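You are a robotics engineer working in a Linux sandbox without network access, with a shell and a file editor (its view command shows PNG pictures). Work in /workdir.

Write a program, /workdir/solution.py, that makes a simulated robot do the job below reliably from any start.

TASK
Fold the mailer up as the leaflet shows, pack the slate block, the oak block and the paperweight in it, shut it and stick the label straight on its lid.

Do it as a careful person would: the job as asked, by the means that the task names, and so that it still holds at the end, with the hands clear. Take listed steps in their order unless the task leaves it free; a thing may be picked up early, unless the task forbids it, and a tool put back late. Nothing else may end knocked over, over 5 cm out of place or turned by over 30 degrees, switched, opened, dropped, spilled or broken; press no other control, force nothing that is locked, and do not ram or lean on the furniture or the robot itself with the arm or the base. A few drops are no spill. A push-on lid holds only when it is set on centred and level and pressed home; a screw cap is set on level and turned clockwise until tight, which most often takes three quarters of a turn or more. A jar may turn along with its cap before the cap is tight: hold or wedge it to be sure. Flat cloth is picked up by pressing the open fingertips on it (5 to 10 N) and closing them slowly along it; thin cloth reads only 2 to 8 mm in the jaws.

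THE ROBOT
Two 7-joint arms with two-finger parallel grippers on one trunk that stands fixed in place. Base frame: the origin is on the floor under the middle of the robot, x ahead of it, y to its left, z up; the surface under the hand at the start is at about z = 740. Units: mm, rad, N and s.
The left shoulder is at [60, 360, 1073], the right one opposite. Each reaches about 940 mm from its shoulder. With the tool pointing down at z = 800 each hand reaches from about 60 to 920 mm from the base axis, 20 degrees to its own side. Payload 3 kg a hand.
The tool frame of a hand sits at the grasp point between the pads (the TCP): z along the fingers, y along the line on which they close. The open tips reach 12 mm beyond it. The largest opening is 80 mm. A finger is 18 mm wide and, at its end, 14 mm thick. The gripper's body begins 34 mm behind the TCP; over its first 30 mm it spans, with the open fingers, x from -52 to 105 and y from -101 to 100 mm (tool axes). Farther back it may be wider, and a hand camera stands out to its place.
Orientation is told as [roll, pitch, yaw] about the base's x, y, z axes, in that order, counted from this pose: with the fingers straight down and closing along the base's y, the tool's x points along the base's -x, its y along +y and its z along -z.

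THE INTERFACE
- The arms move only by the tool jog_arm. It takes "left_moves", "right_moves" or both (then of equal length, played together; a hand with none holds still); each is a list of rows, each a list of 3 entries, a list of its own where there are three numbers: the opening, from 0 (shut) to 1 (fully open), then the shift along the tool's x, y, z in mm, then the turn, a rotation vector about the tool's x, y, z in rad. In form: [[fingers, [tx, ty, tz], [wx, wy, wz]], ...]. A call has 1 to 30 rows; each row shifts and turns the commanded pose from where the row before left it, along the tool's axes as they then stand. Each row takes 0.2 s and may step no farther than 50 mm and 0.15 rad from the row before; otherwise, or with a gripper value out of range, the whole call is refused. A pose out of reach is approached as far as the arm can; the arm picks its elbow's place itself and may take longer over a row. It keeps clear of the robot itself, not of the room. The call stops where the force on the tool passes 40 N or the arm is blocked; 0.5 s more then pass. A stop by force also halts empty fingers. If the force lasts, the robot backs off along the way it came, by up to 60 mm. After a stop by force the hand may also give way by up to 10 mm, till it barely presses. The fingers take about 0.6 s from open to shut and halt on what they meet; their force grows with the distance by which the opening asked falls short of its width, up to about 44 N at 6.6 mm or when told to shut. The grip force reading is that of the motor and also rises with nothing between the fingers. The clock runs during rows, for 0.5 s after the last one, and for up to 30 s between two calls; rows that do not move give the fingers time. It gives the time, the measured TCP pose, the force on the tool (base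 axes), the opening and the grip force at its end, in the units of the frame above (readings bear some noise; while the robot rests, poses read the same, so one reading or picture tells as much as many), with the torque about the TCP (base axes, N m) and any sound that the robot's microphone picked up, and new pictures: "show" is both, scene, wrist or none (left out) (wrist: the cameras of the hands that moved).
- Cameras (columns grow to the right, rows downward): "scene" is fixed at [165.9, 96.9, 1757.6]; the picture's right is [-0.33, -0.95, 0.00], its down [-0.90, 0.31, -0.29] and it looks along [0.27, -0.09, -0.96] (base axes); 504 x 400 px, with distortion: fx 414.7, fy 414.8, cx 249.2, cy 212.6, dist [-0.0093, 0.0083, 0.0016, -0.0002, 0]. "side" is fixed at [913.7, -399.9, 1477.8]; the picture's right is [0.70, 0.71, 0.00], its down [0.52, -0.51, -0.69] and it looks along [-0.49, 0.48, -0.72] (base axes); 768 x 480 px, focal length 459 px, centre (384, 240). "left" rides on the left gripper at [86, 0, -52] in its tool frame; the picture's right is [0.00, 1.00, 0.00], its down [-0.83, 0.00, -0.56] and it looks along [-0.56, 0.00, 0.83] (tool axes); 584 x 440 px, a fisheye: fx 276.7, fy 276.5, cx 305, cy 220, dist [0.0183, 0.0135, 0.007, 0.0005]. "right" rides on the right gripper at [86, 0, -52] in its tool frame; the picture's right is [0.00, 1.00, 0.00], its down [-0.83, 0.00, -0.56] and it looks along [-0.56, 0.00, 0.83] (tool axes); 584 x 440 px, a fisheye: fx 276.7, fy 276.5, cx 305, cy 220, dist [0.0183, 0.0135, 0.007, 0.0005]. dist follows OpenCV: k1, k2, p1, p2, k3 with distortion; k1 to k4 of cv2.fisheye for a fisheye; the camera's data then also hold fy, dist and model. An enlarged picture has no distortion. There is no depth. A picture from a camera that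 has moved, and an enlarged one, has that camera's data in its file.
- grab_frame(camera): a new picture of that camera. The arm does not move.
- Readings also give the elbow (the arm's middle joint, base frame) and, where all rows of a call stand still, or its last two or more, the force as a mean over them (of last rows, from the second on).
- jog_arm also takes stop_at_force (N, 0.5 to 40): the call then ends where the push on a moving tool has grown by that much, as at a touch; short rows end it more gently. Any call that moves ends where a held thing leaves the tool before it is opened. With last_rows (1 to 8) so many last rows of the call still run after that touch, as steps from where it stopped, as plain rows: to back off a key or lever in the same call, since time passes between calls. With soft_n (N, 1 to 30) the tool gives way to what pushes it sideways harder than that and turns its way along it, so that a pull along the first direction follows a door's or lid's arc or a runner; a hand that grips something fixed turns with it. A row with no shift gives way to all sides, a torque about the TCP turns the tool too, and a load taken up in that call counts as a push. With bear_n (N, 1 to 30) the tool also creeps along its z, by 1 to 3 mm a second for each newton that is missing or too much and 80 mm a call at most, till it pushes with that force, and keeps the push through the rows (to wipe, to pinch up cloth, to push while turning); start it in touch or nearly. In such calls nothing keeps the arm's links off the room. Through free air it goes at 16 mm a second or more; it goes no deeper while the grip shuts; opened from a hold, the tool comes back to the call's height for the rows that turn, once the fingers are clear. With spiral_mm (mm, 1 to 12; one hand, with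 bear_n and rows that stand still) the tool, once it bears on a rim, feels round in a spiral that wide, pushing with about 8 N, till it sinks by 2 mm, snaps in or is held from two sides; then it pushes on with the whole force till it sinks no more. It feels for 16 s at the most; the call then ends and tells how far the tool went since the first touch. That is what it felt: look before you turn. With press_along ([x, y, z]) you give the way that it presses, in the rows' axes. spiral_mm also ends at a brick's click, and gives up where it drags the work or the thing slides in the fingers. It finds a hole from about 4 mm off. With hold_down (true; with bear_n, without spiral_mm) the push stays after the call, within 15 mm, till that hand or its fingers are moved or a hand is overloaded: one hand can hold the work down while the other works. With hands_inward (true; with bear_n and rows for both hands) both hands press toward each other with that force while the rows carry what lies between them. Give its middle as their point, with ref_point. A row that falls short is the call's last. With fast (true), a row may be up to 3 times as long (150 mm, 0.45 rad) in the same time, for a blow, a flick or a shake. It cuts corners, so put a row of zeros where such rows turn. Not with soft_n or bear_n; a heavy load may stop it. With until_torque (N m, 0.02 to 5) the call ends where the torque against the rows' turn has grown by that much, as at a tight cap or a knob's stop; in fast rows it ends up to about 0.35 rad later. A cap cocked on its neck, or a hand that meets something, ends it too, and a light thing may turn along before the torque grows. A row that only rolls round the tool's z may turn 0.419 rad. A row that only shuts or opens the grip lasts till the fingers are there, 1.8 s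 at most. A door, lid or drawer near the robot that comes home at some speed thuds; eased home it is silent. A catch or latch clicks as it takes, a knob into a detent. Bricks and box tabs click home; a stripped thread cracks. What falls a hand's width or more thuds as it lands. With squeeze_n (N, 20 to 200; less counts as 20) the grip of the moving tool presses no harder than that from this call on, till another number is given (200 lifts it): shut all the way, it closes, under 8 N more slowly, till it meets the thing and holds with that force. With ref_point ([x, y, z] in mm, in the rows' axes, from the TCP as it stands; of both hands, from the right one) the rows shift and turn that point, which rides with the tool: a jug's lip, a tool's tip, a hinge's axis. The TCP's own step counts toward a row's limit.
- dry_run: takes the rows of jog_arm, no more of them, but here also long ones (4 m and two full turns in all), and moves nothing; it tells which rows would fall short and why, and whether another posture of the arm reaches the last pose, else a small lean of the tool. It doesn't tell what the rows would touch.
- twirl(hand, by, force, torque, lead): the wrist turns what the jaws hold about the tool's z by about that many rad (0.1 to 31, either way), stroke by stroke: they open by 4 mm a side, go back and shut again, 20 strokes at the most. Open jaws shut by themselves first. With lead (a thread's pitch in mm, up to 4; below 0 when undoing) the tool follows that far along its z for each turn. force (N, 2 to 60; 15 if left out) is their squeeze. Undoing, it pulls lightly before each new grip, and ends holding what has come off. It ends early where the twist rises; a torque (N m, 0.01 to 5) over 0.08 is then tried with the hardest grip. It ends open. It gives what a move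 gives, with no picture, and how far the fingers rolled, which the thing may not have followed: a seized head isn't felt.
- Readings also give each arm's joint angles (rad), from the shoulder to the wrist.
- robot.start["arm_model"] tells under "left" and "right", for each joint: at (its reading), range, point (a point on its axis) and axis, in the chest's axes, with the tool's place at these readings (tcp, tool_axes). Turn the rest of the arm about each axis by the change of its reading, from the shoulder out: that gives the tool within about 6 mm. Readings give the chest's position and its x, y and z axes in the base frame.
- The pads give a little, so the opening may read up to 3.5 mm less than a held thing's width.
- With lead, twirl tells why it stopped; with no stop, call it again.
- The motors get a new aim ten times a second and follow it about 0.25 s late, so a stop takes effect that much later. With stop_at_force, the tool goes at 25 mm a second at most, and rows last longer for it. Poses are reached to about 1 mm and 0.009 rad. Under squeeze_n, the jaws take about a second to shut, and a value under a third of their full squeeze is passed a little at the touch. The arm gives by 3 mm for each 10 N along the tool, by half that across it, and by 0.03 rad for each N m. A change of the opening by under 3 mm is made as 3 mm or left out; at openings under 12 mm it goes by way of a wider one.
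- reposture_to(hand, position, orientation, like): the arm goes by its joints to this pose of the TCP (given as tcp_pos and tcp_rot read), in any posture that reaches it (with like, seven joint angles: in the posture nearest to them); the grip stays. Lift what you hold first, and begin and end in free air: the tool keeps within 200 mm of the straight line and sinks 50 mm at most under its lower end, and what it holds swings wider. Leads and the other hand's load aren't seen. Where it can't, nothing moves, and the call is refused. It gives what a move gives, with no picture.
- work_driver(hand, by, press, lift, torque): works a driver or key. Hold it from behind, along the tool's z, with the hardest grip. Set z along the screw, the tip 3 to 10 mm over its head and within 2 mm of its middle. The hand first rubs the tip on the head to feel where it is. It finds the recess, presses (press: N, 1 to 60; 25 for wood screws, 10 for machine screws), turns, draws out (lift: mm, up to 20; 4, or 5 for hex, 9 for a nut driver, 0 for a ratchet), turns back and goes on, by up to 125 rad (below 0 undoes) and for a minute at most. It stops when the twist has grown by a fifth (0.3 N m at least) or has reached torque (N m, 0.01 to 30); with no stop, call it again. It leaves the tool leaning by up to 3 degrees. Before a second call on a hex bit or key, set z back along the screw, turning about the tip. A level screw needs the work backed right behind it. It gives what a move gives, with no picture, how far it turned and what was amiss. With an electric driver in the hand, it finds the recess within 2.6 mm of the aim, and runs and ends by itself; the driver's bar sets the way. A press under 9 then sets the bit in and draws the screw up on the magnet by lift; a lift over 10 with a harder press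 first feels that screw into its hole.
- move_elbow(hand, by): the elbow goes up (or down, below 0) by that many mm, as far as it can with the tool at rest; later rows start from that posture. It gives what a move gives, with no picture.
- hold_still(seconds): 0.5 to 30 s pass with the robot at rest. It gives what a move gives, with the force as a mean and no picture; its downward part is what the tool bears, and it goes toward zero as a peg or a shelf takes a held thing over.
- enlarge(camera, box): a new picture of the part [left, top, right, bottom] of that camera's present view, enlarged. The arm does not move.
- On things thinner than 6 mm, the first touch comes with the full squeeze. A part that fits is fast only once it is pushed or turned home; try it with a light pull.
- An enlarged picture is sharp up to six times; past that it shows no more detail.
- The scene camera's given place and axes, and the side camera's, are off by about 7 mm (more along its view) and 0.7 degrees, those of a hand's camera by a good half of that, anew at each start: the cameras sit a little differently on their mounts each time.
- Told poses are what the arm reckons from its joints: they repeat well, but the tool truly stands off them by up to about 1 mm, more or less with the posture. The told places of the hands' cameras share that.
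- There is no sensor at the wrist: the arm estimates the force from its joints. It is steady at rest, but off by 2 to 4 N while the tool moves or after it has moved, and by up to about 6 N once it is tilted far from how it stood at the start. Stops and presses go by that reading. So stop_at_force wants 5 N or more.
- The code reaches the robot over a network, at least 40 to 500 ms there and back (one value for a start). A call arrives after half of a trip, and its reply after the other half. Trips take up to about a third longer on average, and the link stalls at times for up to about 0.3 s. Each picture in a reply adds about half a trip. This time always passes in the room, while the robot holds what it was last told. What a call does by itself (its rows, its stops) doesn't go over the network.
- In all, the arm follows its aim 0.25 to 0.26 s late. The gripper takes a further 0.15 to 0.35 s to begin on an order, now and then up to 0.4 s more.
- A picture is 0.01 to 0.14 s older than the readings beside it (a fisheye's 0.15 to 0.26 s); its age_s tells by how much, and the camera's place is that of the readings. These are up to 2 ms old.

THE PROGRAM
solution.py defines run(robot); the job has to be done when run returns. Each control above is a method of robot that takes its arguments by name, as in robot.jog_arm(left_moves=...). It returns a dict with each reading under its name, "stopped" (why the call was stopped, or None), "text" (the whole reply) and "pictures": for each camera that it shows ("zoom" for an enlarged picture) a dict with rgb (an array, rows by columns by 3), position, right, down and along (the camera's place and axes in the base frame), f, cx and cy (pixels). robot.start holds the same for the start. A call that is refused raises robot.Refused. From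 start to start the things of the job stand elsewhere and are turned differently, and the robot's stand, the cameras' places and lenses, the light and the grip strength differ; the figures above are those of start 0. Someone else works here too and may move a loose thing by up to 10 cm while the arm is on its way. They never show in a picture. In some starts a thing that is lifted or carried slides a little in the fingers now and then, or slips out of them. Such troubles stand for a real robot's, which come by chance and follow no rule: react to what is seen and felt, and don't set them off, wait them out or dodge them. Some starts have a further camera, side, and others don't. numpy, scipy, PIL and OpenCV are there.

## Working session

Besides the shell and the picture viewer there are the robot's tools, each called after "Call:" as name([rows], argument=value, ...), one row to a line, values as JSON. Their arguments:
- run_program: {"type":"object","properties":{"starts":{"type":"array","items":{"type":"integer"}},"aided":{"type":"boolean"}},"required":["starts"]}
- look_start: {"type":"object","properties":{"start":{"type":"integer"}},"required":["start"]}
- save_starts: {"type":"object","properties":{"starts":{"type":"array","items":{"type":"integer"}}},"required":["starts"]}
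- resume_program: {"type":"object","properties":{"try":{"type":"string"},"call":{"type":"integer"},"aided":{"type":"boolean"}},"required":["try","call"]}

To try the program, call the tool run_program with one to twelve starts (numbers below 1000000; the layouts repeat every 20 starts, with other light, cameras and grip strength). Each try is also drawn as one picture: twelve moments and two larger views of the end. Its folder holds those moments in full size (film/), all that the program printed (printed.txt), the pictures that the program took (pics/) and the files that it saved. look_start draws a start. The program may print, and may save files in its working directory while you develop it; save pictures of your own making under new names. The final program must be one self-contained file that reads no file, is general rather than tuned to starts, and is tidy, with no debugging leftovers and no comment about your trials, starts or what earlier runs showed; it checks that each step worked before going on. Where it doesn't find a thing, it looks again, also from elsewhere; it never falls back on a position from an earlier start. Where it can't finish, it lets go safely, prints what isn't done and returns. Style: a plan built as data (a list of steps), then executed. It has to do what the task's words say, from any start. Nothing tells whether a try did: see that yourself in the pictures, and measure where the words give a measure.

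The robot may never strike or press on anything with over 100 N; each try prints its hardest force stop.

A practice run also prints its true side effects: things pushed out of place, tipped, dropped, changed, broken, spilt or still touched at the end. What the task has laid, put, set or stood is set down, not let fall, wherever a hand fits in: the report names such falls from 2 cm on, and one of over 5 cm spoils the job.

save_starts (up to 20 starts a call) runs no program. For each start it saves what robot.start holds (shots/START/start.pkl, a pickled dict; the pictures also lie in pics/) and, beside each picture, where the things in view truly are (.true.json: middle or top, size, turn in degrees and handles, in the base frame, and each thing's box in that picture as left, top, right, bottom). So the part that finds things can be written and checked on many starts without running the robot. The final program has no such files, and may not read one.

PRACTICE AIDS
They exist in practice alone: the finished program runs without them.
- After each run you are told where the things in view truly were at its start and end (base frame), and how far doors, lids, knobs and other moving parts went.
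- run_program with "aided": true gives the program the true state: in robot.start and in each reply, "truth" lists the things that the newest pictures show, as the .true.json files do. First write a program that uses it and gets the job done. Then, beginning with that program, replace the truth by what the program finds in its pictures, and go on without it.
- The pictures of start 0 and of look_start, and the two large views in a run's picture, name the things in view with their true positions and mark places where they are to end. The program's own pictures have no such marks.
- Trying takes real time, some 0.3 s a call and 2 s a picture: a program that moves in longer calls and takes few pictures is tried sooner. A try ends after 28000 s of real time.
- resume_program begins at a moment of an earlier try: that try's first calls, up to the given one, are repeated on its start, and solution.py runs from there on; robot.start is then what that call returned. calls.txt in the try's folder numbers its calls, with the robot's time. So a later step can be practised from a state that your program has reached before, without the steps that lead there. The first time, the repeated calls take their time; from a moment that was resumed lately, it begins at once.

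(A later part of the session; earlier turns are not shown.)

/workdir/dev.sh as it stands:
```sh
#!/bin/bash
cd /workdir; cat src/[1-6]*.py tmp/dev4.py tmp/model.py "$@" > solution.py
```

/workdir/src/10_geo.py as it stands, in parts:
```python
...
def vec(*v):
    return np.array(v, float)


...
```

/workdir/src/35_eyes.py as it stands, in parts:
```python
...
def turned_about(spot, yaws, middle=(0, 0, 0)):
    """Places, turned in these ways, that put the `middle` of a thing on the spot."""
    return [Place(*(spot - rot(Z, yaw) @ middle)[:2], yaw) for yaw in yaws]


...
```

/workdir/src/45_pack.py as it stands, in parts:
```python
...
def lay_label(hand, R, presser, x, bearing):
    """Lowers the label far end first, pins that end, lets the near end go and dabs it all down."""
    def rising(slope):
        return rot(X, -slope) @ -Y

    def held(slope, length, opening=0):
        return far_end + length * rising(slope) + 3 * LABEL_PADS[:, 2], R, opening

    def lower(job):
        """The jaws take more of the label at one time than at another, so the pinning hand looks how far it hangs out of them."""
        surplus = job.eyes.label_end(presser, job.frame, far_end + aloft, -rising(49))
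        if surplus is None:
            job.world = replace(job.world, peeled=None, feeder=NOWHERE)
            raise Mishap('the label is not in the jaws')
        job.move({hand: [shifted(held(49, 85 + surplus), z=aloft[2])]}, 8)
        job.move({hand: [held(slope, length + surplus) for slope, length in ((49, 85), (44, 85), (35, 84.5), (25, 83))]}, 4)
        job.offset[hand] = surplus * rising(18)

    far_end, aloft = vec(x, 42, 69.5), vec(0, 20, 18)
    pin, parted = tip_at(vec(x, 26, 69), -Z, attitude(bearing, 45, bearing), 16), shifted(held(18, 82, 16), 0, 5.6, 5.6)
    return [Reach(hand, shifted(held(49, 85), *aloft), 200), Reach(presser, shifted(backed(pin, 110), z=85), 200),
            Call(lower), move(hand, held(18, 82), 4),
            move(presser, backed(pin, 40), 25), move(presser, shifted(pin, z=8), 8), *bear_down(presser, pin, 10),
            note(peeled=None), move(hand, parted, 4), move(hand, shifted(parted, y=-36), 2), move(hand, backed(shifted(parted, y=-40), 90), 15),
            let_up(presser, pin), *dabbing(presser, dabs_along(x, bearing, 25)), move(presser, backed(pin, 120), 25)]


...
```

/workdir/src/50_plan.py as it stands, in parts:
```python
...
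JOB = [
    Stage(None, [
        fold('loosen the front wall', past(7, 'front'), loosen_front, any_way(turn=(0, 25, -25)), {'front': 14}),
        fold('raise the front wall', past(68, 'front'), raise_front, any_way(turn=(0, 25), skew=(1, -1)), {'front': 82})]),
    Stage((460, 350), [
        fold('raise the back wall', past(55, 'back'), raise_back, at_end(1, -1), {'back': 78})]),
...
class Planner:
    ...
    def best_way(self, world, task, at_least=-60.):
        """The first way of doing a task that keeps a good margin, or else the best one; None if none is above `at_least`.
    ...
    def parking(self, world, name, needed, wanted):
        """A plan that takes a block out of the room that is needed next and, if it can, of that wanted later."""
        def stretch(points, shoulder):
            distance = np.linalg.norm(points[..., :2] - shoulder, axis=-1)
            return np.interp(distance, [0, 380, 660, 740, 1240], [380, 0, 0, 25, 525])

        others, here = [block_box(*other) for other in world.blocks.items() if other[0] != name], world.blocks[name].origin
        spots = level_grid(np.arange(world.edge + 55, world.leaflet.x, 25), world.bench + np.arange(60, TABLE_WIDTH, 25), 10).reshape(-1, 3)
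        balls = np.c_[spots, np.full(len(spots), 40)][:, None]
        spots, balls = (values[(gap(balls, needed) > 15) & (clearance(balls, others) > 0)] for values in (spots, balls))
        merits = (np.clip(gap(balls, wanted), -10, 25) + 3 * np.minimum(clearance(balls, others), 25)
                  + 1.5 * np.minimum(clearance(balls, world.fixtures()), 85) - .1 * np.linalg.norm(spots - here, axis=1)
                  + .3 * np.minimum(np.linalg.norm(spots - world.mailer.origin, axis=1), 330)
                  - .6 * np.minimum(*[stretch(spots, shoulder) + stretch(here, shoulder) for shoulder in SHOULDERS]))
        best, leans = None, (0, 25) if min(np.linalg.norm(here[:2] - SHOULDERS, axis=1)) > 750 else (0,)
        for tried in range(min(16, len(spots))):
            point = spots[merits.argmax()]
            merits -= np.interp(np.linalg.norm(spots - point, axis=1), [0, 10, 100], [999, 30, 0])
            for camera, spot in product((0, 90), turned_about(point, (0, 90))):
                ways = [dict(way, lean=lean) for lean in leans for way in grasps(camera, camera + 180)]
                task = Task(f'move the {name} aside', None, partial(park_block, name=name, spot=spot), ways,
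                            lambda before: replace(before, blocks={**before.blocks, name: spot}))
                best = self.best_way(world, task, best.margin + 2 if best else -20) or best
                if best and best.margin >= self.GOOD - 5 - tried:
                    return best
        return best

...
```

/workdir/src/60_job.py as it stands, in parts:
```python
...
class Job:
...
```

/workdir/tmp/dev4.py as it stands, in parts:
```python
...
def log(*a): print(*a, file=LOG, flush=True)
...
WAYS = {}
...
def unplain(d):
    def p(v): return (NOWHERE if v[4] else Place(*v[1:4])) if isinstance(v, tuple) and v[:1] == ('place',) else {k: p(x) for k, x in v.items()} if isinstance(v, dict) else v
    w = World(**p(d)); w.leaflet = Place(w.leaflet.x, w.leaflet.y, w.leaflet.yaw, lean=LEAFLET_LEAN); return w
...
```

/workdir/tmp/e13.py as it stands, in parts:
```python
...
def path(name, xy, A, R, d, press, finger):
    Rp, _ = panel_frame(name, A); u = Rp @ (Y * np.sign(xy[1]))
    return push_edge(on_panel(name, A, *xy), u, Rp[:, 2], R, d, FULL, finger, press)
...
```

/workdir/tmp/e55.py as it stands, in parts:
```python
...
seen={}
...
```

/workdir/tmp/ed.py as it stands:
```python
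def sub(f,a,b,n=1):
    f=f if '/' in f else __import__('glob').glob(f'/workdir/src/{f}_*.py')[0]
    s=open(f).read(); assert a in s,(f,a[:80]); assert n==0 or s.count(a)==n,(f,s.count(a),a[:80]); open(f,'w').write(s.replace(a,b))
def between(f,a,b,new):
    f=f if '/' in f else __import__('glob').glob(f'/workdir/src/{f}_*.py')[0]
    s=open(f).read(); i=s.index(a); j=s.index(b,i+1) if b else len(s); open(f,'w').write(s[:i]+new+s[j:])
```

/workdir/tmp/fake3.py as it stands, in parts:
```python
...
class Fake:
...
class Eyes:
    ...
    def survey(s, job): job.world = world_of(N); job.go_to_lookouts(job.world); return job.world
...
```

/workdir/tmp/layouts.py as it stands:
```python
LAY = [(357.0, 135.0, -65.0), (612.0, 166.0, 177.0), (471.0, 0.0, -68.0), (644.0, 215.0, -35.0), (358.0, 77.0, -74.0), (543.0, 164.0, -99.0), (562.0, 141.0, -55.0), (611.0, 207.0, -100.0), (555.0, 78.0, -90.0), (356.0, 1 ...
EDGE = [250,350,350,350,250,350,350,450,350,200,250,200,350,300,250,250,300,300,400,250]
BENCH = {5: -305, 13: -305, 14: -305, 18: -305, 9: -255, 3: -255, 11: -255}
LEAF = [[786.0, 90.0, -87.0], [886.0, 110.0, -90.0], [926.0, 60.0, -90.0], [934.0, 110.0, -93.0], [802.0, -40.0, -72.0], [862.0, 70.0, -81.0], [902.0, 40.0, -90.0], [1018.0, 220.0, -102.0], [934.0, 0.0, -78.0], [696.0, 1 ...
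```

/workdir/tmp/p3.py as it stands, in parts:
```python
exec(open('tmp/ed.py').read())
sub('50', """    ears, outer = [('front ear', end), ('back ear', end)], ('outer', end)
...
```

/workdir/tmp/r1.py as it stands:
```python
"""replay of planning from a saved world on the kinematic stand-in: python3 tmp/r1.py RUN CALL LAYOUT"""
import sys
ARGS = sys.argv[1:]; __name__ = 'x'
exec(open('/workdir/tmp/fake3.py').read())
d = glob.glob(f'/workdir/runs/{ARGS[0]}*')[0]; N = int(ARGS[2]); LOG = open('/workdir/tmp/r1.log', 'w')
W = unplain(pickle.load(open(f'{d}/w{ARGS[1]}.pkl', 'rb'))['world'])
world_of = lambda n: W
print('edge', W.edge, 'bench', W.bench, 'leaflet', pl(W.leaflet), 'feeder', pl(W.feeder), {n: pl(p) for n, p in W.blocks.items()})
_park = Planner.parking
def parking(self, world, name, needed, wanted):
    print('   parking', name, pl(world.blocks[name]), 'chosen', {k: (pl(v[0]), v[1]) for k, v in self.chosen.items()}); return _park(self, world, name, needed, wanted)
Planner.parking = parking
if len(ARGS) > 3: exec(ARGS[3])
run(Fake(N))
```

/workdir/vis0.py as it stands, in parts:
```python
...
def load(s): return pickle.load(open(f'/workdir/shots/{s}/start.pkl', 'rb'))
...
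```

```bash
cd /workdir; python3 - <<'E'
exec(open('tmp/ed.py').read())
sub('50','turned_about(point, (0, 90))):','turned_about(point, square + vec(0, 90, -90))):')
sub('50','''        best, leans = None, (0, 25)''','''        square = 90 * round(world.blocks[name].yaw / 90)
        best, leans = None, (0, 25)''')
E
sed -n 244,275p src/50_plan.py; export OMP_NUM_THREADS=1; (time timeout 280 python3 -u tmp/r1.py 112_start238 381 18) 2>&1 | cut -c1-170;  (time timeout 280 python3 -u tmp/r1.py 112_start229 358 9) 2>&1 | cut -c1-170
```

```text
        """A plan that takes a block out of the room that is needed next and, if it can, of that wanted later."""
        def stretch(points, shoulder):
            distance = np.linalg.norm(points[..., :2] - shoulder, axis=-1)
            return np.interp(distance, [0, 380, 660, 740, 1240], [380, 0, 0, 25, 525])

        others, here = [block_box(*other) for other in world.blocks.items() if other[0] != name], world.blocks[name].origin
        spots = level_grid(np.arange(world.edge + 55, world.leaflet.x, 25), world.bench + np.arange(60, TABLE_WIDTH, 25), 10).reshape(-1, 3)
        balls = np.c_[spots, np.full(len(spots), 40)][:, None]
        spots, balls = (values[(gap(balls, needed) > 15) & (clearance(balls, others) > 0)] for values in (spots, balls))
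        merits = (np.clip(gap(balls, wanted), -10, 25) + 3 * np.minimum(clearance(balls, others), 25)
                  + 1.5 * np.minimum(clearance(balls, world.fixtures()), 85) - .1 * np.linalg.norm(spots - here, axis=1)
                  + .3 * np.minimum(np.linalg.norm(spots - world.mailer.origin, axis=1), 330)
                  - .6 * np.minimum(*[stretch(spots, shoulder) + stretch(here, shoulder) for shoulder in SHOULDERS]))
        square = 90 * round(world.blocks[name].yaw / 90)
        best, leans = None, (0, 25) if min(np.linalg.norm(here[:2] - SHOULDERS, axis=1)) > 750 else (0,)
        for tried in range(min(16, len(spots))):
            point = spots[merits.argmax()]
            merits -= np.interp(np.linalg.norm(spots - point, axis=1), [0, 10, 100], [999, 30, 0])
            for camera, spot in product((0, 90), turned_about(point, square + vec(0, 90, -90))):
                ways = [dict(way, lean=lean) for lean in leans for way in grasps(camera, camera + 180)]
                task = Task(f'move the {name} aside', None, partial(park_block, name=name, spot=spot), ways,
                            lambda before: replace(before, blocks={**before.blocks, name: spot}))
                best = self.best_way(world, task, best.margin + 2 if best else -20) or best
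                if best and best.margin >= self.GOOD - 5 - tried:
                    return best
        return best

    def regrasping(self, world):
        """A plan that sets a block down anew if, where it lies, it is hard to take the way it is packed."""
        room = self.room_for(world, [world.mailer], [])
        for name in world.blocks:
            taking = self.best_way(world, Task(f'take the {name}', None, partial(take_block, name=name), grasps(0, 180), replace))
edge 400.0 bench -305.0 leaflet (957,130,-108) feeder (647,381,-83) {'slate block': '(817,-150,91)', 'oak block': '(730,-120,0)', 'paperweight': '(731,-253,180)'}
   parking slate block (817,-150,91) chosen {}
0 t=12 (507,89,-77) [F=89 B=89 rI=90 lI=90] > move the slate block aside ['(630,-195,90)'] r,0,60.0,25 m=24 (25r 2s)
   parking paperweight (731,-253,180) chosen {}
0 t=49 (507,89,-77) [F=89 B=89 rI=90 lI=90] > move the paperweight aside ['(530,-195,-180)'] r,270,60.0,0 m=19 (62r 2s)
0 t=87 (507,89,-77) [F=89 B=89 rI=90 lI=90] > pack the slate block  r,0,140.0 m=14 (263r 27s)
0 t=129 (507,89,-77) [F=89 B=89 rI=90 lI=90] > pack the oak block  r,0,140.0 m=12 (22r 7s)
0 t=170 (507,89,-77) [F=89 B=89 rI=90 lI=90] > pack the paperweight  r,0,60.0 m=15 (19r 9s)
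0 t=205 (507,89,-77) [F=89 B=89 rI=90 lI=90] > crease the tuck  1,r,l m=25 (16r 7s)
0 t=253 (507,89,-77) [F=89 B=89 K=42 rI=90 lI=90] > crease the lid  -1,r m=20 (14r 6s)
0 t=288 (507,89,-77) [F=89 B=89 L=35 K=36 rI=90 lI=90] > crease the left wing  -1,r,l m=25 (1r 1s)
0 t=331 (507,89,-77) [F=89 B=89 L=28 K=36 rI=90 lI=90 lLw=34] > crease the right wing  1,l,r m=11 (1r 1s)
0 t=373 (507,89,-77) [F=89 B=89 L=26 K=36 rI=90 rLw=34 lI=90 lLw=34] > put the wings in  1,l,r m=25 (1r 0s)
0 t=400 (507,89,-77) [F=89 B=89 L=39 K=40 rI=90 rLw=88 lI=90 lLw=88] > shut the lid  -1,r,l m=25 (1r 0s)
0 t=470 (507,89,-77) [F=89 B=89 L=91 K=90 rI=90 rLw=88 lI=90 lLw=88] > lay the label on  1,r,l,0,0,45 m=14 (1r 1s)

real	1m7.848s
user	1m7.390s
sys	0m0.353s
edge 200.0 bench -255.0 leaflet (688,120,-99) feeder (447,458,-52) {'oak block': '(655,-195,90)', 'paperweight': '(580,305,0)', 'slate block': '(680,505,0)'}
0 t=14 (444,141,-102) [F=82 B=64 rFe=87 rBe=87] > slide the mailer (475,140,-78) -1,r m=25 (39r 15s)
0 t=51 (475,140,-78) [F=82 B=64 rFe=87 rBe=87] > raise the right side  1,l,r m=5 (2r 1s)
0 t=95 (475,140,-78) [F=82 B=64 rFe=87 rBe=87 rO=38] > roll the right side in  1,l,r m=25 (2r 1s)
0 t=152 (475,140,-78) [F=89 B=89 rI=90] > slide the mailer (460,100,-78) -1,r m=25 (51r 20s)
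0 t=170 (460,100,-78) [F=89 B=89 rI=90] > fold the left ears in  -1,r,l m=12 (3r 2s)
0 t=240 (460,100,-78) [F=89 B=89 rI=90 lFe=87 lBe=87] > raise the left side  -1,r,l m=24 (4r 2s)
0 t=293 (460,100,-78) [F=89 B=89 rI=90 lFe=87 lBe=87 lO=38] > roll the left side in  -1,r,l m=22 (2r 1s)
   parking oak block (655,-195,90) chosen {'raise the right side': ('(475,140,-78)', 2), 'roll the right side in': ('(475,140,-78)', 1), 'fold the left ears in': ('(460,1
0 t=351 (460,100,-78) [F=89 B=89 rI=90 lI=90] > pack the slate block  l,180,300.0 m=5 (3130r 164s)
   parking oak block (655,-195,90) chosen {'raise the right side': ('(475,140,-78)', 2), 'roll the right side in': ('(475,140,-78)', 1), 'fold the left ears in': ('(460,1

real	4m40.021s
user	4m38.778s
sys	0m1.163s
```

```bash
cd /workdir; cat > tmp/r3.py <<'E'
import sys, time, re
__name__ = 'x'
exec(open('/workdir/tmp/fake3.py').read())
LOG = open('/workdir/tmp/r1.log', 'w'); seen = Counter()
TASKS = {t.name: t for s in JOB for t in s.tasks}
for f in sorted(glob.glob('/workdir/runs/*_start*/log.txt'))[::-1]:
    m = re.search(r'^(\d+) t=.*> lay the label on\s+(\S+) m=(\S+)', open(f).read(), re.M); d = os.path.dirname(f); N = int(d.split('start')[1]) % 20
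    if not m or seen[N] >= (2 if N in (4, 9, 14) else 1) or not os.path.exists(f'{d}/w{m[1]}.pkl'): continue
    try: W = unplain(pickle.load(open(f'{d}/w{m[1]}.pkl', 'rb'))['world'])
    except Exception as e: continue
    seen[N] += 1; world_of = lambda n: W
    job = Job(Fake(N)); job.eyes.survey(job); t = time.process_time()
    p = job.planner.best_way(W, TASKS['lay the label on'])
    print(N, d[-12:], m[2], m[3], '->', p and (WAYS[id(p.steps)], round(p.margin)), f'{time.process_time() - t:.0f}s', flush=True)
E
export OMP_NUM_THREADS=1; timeout 500 python3 tmp/r3.py
```

```text
17 112_start237 1,r,l,0,0,25 14 -> ('1,r,l,0,0,25', 14) 4s
14 112_start234 1,r,l,18,-22,45 -1 -> ('1,r,l,18,-22,25', -1) 6s
12 112_start232 1,r,l,0,-22,25 14 -> ('1,r,l,0,-22,25', 14) 7s
10 112_start230 1,r,l,0,0,25 14 -> ('1,r,l,0,0,25', 14) 5s
4 112_start224 1,r,l,0,-22,45 14 -> ('-1,r,l,0,45,25', 6) 12s
3 112_start223 1,r,l,0,0,45 14 -> ('1,r,l,0,0,25', 14) 5s
1 112_start221 -1,r,l,0,22,45 14 -> ('1,r,l,0,0,25', 14) 3s
0 112_start220 1,r,l,0,0,25 14 -> ('1,r,l,0,0,25', 14) 4s
14 106_start154 1,r,l,18,-22,45 -2 -> ('1,r,l,18,-22,25', -2) 7s
9 106_start149 1,r,l,0,0,45 14 -> ('1,r,l,0,0,25', 14) 5s
7 106_start147 1,r,l,0,0,45 14 -> ('1,r,l,0,0,45', 14) 4s
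6 106_start146 1,r,l,0,-22,25 14 -> ('-1,r,l,0,45,25', 12) 6s
5 106_start145 1,r,l,0,-22,45 14 -> ('1,r,l,0,0,45', 9) 8s
4 106_start144 1,r,l,0,-22,45 14 -> ('1,r,l,0,-45,25', 12) 8s
18 106_start138 1,r,l,0,0,45 14 -> ('1,r,l,0,0,45', 14) 4s
13 090_start133 1,r,l,0,0,45 21 -> ('1,r,l,0,0,25', 14) 3s
8 090_start128 1,r,l,0,0,25 21 -> ('1,r,l,0,0,25', 14) 4s
2 090_start122 1,r,l,0,0,45 21 -> ('1,r,l,0,0,25', 14) 3s
19 089_start119 1,r,l,0,0,25 21 -> ('-1,r,l,0,0,25', 14) 5s
16 089_start116 1,r,l,18,-22,25 19 -> ('1,r,l,0,-45,25', 13) 5s
15 089_start115 1,r,l,0,0,25 21 -> ('-1,r,l,0,0,25', 14) 5s
11 089_start111 1,r,l,18,-22,25 19 -> ('1,r,l,0,-22,25', 14) 7s
9 089_start109 1,r,l,18,0,45 19 -> ('1,r,l,0,0,25', 14) 5s
```

```bash
cd /workdir; export OMP_NUM_THREADS=1; for a in "112_start224 4" "106_start146 6" "106_start145 5"; do set -- $a; c=$(grep -E '> lay the label' runs/$1/log.txt | head -1 | cut -d' ' -f1); timeout 100 python3 tmp/r2.py $1 $c $2 "
_d=dabs_along
for lean in (25,35,45):
  globals()['dabs_along']=lambda x,b,l: _d(x,b,lean)
  for skew in (25,45):
    p=why(W,TASKS['lay the label on'],dict(side=1,holder='right',worker='left',steep=0,slew=-22,skew=skew))
    if lean==25 and skew==45:
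        class J: arms, linkages = P.arms, P.linkages
        for line in explain(J, p.steps, p.postures, W.fixtures(), cKDTree(W.mailer.points(mailer_points(W.angles)))): print('      ', line)
" | cut -c1-220; done
```

```text
mailer (477,5,-91) edge 250.0 bench -355.0 leaflet (802,-10,-75) feeder (566,389,-122) {}
lay the label on [1, 'right', 'left', 0, -22, 25] m=3 boxes [47, 198, 171, 155, 6, 127, 310] cloud 999 arm 3
lay the label on [1, 'right', 'left', 0, -22, 45] m=3 boxes [47, 197, 165, 191, 6, 127, 310] cloud 999 arm 3
       left13 {'other': 3, 'hands': 20} q=[-1.3, -0.4, 2.1, 2.2, -0.8, 0.7, -3.0]
       right14 {'other': 3, 'hands': 20} q=[0.2, 0.4, 0.2, 1.8, 0.6, 1.4, -2.3]
lay the label on [1, 'right', 'left', 0, -22, 25] m=4 boxes [47, 198, 171, 155, 6, 127, 310] cloud 999 arm 4
lay the label on [1, 'right', 'left', 0, -22, 45] m=14 boxes [47, 197, 165, 191, 6, 127, 310] cloud 999 arm 29
lay the label on [1, 'right', 'left', 0, -22, 25] m=5 boxes [47, 198, 171, 155, 6, 127, 310] cloud 999 arm 5
lay the label on [1, 'right', 'left', 0, -22, 45] m=14 boxes [47, 197, 165, 189, 6, 127, 310] cloud 999 arm 31
mailer (451,64,-86) edge 350.0 bench -360.0 leaflet (884,40,-87) feeder (741,436,-100) {}
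lay the label on [1, 'right', 'left', 0, -22, 25] m=-37 boxes [45, 191, 246, 190, 6, 113, 287] cloud 999 arm -37
lay the label on [1, 'right', 'left', 0, -22, 45] m=3 boxes [45, 191, 244, 190, 6, 113, 287] cloud 999 arm 3
       left13 {'q7': 13, 'other': 3, 'elbow': 3, 'hands': 20} q=[-0.8, -0.9, 1.7, 2.5, 0.1, 0.5, -3.6]
       right14 {'other': 3, 'hands': 20} q=[0.2, 0.4, 0.2, 1.8, 0.6, 1.4, -2.2]
lay the label on [1, 'right', 'left', 0, -22, 25] m=14 boxes [45, 191, 246, 190, 6, 113, 287] cloud 999 arm 36
lay the label on [1, 'right', 'left', 0, -22, 45] m=14 boxes [45, 191, 244, 190, 6, 113, 287] cloud 999 arm 29
lay the label on [1, 'right', 'left', 0, -22, 25] m=14 boxes [45, 191, 246, 190, 6, 113, 287] cloud 999 arm 36
lay the label on [1, 'right', 'left', 0, -22, 45] m=14 boxes [45, 191, 244, 190, 6, 113, 287] cloud 999 arm 36
mailer (520,120,-92) edge 350.0 bench -305.0 leaflet (865,80,-87) feeder (724,417,-120) {}
lay the label on [1, 'right', 'left', 0, -22, 25] m=-7 boxes [74, 184, 241, 161, 6, 155, 332] cloud 999 arm -7
lay the label on [1, 'right', 'left', 0, -22, 45] m=3 boxes [74, 184, 219, 177, 6, 155, 332] cloud 999 arm 3
       left13 {'other': 3, 'hands': 20} q=[1.0, 0.1, -0.3, 2.4, -1.3, 0.7, -2.8]
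       right14 {'other': 3, 'hands': 20} q=[0.8, 0.7, -0.4, 1.4, 1.0, 1.5, -2.2]
lay the label on [1, 'right', 'left', 0, -22, 25] m=-7 boxes [74, 184, 241, 161, 6, 155, 332] cloud 999 arm -7
lay the label on [1, 'right', 'left', 0, -22, 45] m=14 boxes [74, 184, 219, 177, 6, 155, 332] cloud 999 arm 27
lay the label on [1, 'right', 'left', 0, -22, 25] m=-7 boxes [74, 184, 241, 161, 6, 155, 332] cloud 999 arm -7
lay the label on [1, 'right', 'left', 0, -22, 45] m=14 boxes [74, 184, 219, 177, 6, 155, 332] cloud 999 arm 42
```

```bash
cd /workdir; sed -i 's/dabs_along(x, bearing, 25)/dabs_along(x, bearing, 38)/' src/45_pack.py; export OMP_NUM_THREADS=1; timeout 500 python3 tmp/r3.py; ./dev.sh; python3 -c "import ast;ast.parse(open('solution.py').read())"
```

```text
17 112_start237 1,r,l,0,0,25 14 -> ('1,r,l,0,0,25', 14) 5s
14 112_start234 1,r,l,18,-22,45 -1 -> ('1,r,l,18,-22,25', -1) 6s
12 112_start232 1,r,l,0,-22,25 14 -> ('1,r,l,0,-22,25', 14) 5s
10 112_start230 1,r,l,0,0,25 14 -> ('1,r,l,0,0,25', 14) 6s
4 112_start224 1,r,l,0,-22,45 14 -> ('1,r,l,0,-22,45', 14) 6s
3 112_start223 1,r,l,0,0,45 14 -> ('1,r,l,0,0,25', 14) 3s
1 112_start221 -1,r,l,0,22,45 14 -> ('1,r,l,0,0,25', 14) 3s
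0 112_start220 1,r,l,0,0,25 14 -> ('1,r,l,0,0,25', 14) 4s
14 106_start154 1,r,l,18,-22,45 -2 -> ('1,r,l,18,-22,25', -2) 5s
9 106_start149 1,r,l,0,0,45 14 -> ('1,r,l,0,0,25', 14) 3s
7 106_start147 1,r,l,0,0,45 14 -> ('1,r,l,0,0,45', 14) 4s
6 106_start146 1,r,l,0,-22,25 14 -> ('1,r,l,0,-22,25', 14) 6s
5 106_start145 1,r,l,0,-22,45 14 -> ('1,r,l,0,-22,45', 14) 6s
4 106_start144 1,r,l,0,-22,45 14 -> ('1,r,l,0,-22,25', 14) 8s
18 106_start138 1,r,l,0,0,45 14 -> ('1,r,l,0,0,45', 14) 4s
13 090_start133 1,r,l,0,0,45 21 -> ('1,r,l,0,0,25', 14) 4s
8 090_start128 1,r,l,0,0,25 21 -> ('1,r,l,0,0,25', 14) 4s
2 090_start122 1,r,l,0,0,45 21 -> ('1,r,l,0,0,25', 14) 3s
19 089_start119 1,r,l,0,0,25 21 -> ('-1,r,l,0,0,25', 14) 4s
16 089_start116 1,r,l,18,-22,25 19 -> ('1,r,l,0,-22,25', 14) 5s
15 089_start115 1,r,l,0,0,25 21 -> ('-1,r,l,0,0,25', 14) 5s
11 089_start111 1,r,l,18,-22,25 19 -> ('1,r,l,0,-22,25', 14) 6s
9 089_start109 1,r,l,18,0,45 19 -> ('1,r,l,0,0,25', 14) 4s
```

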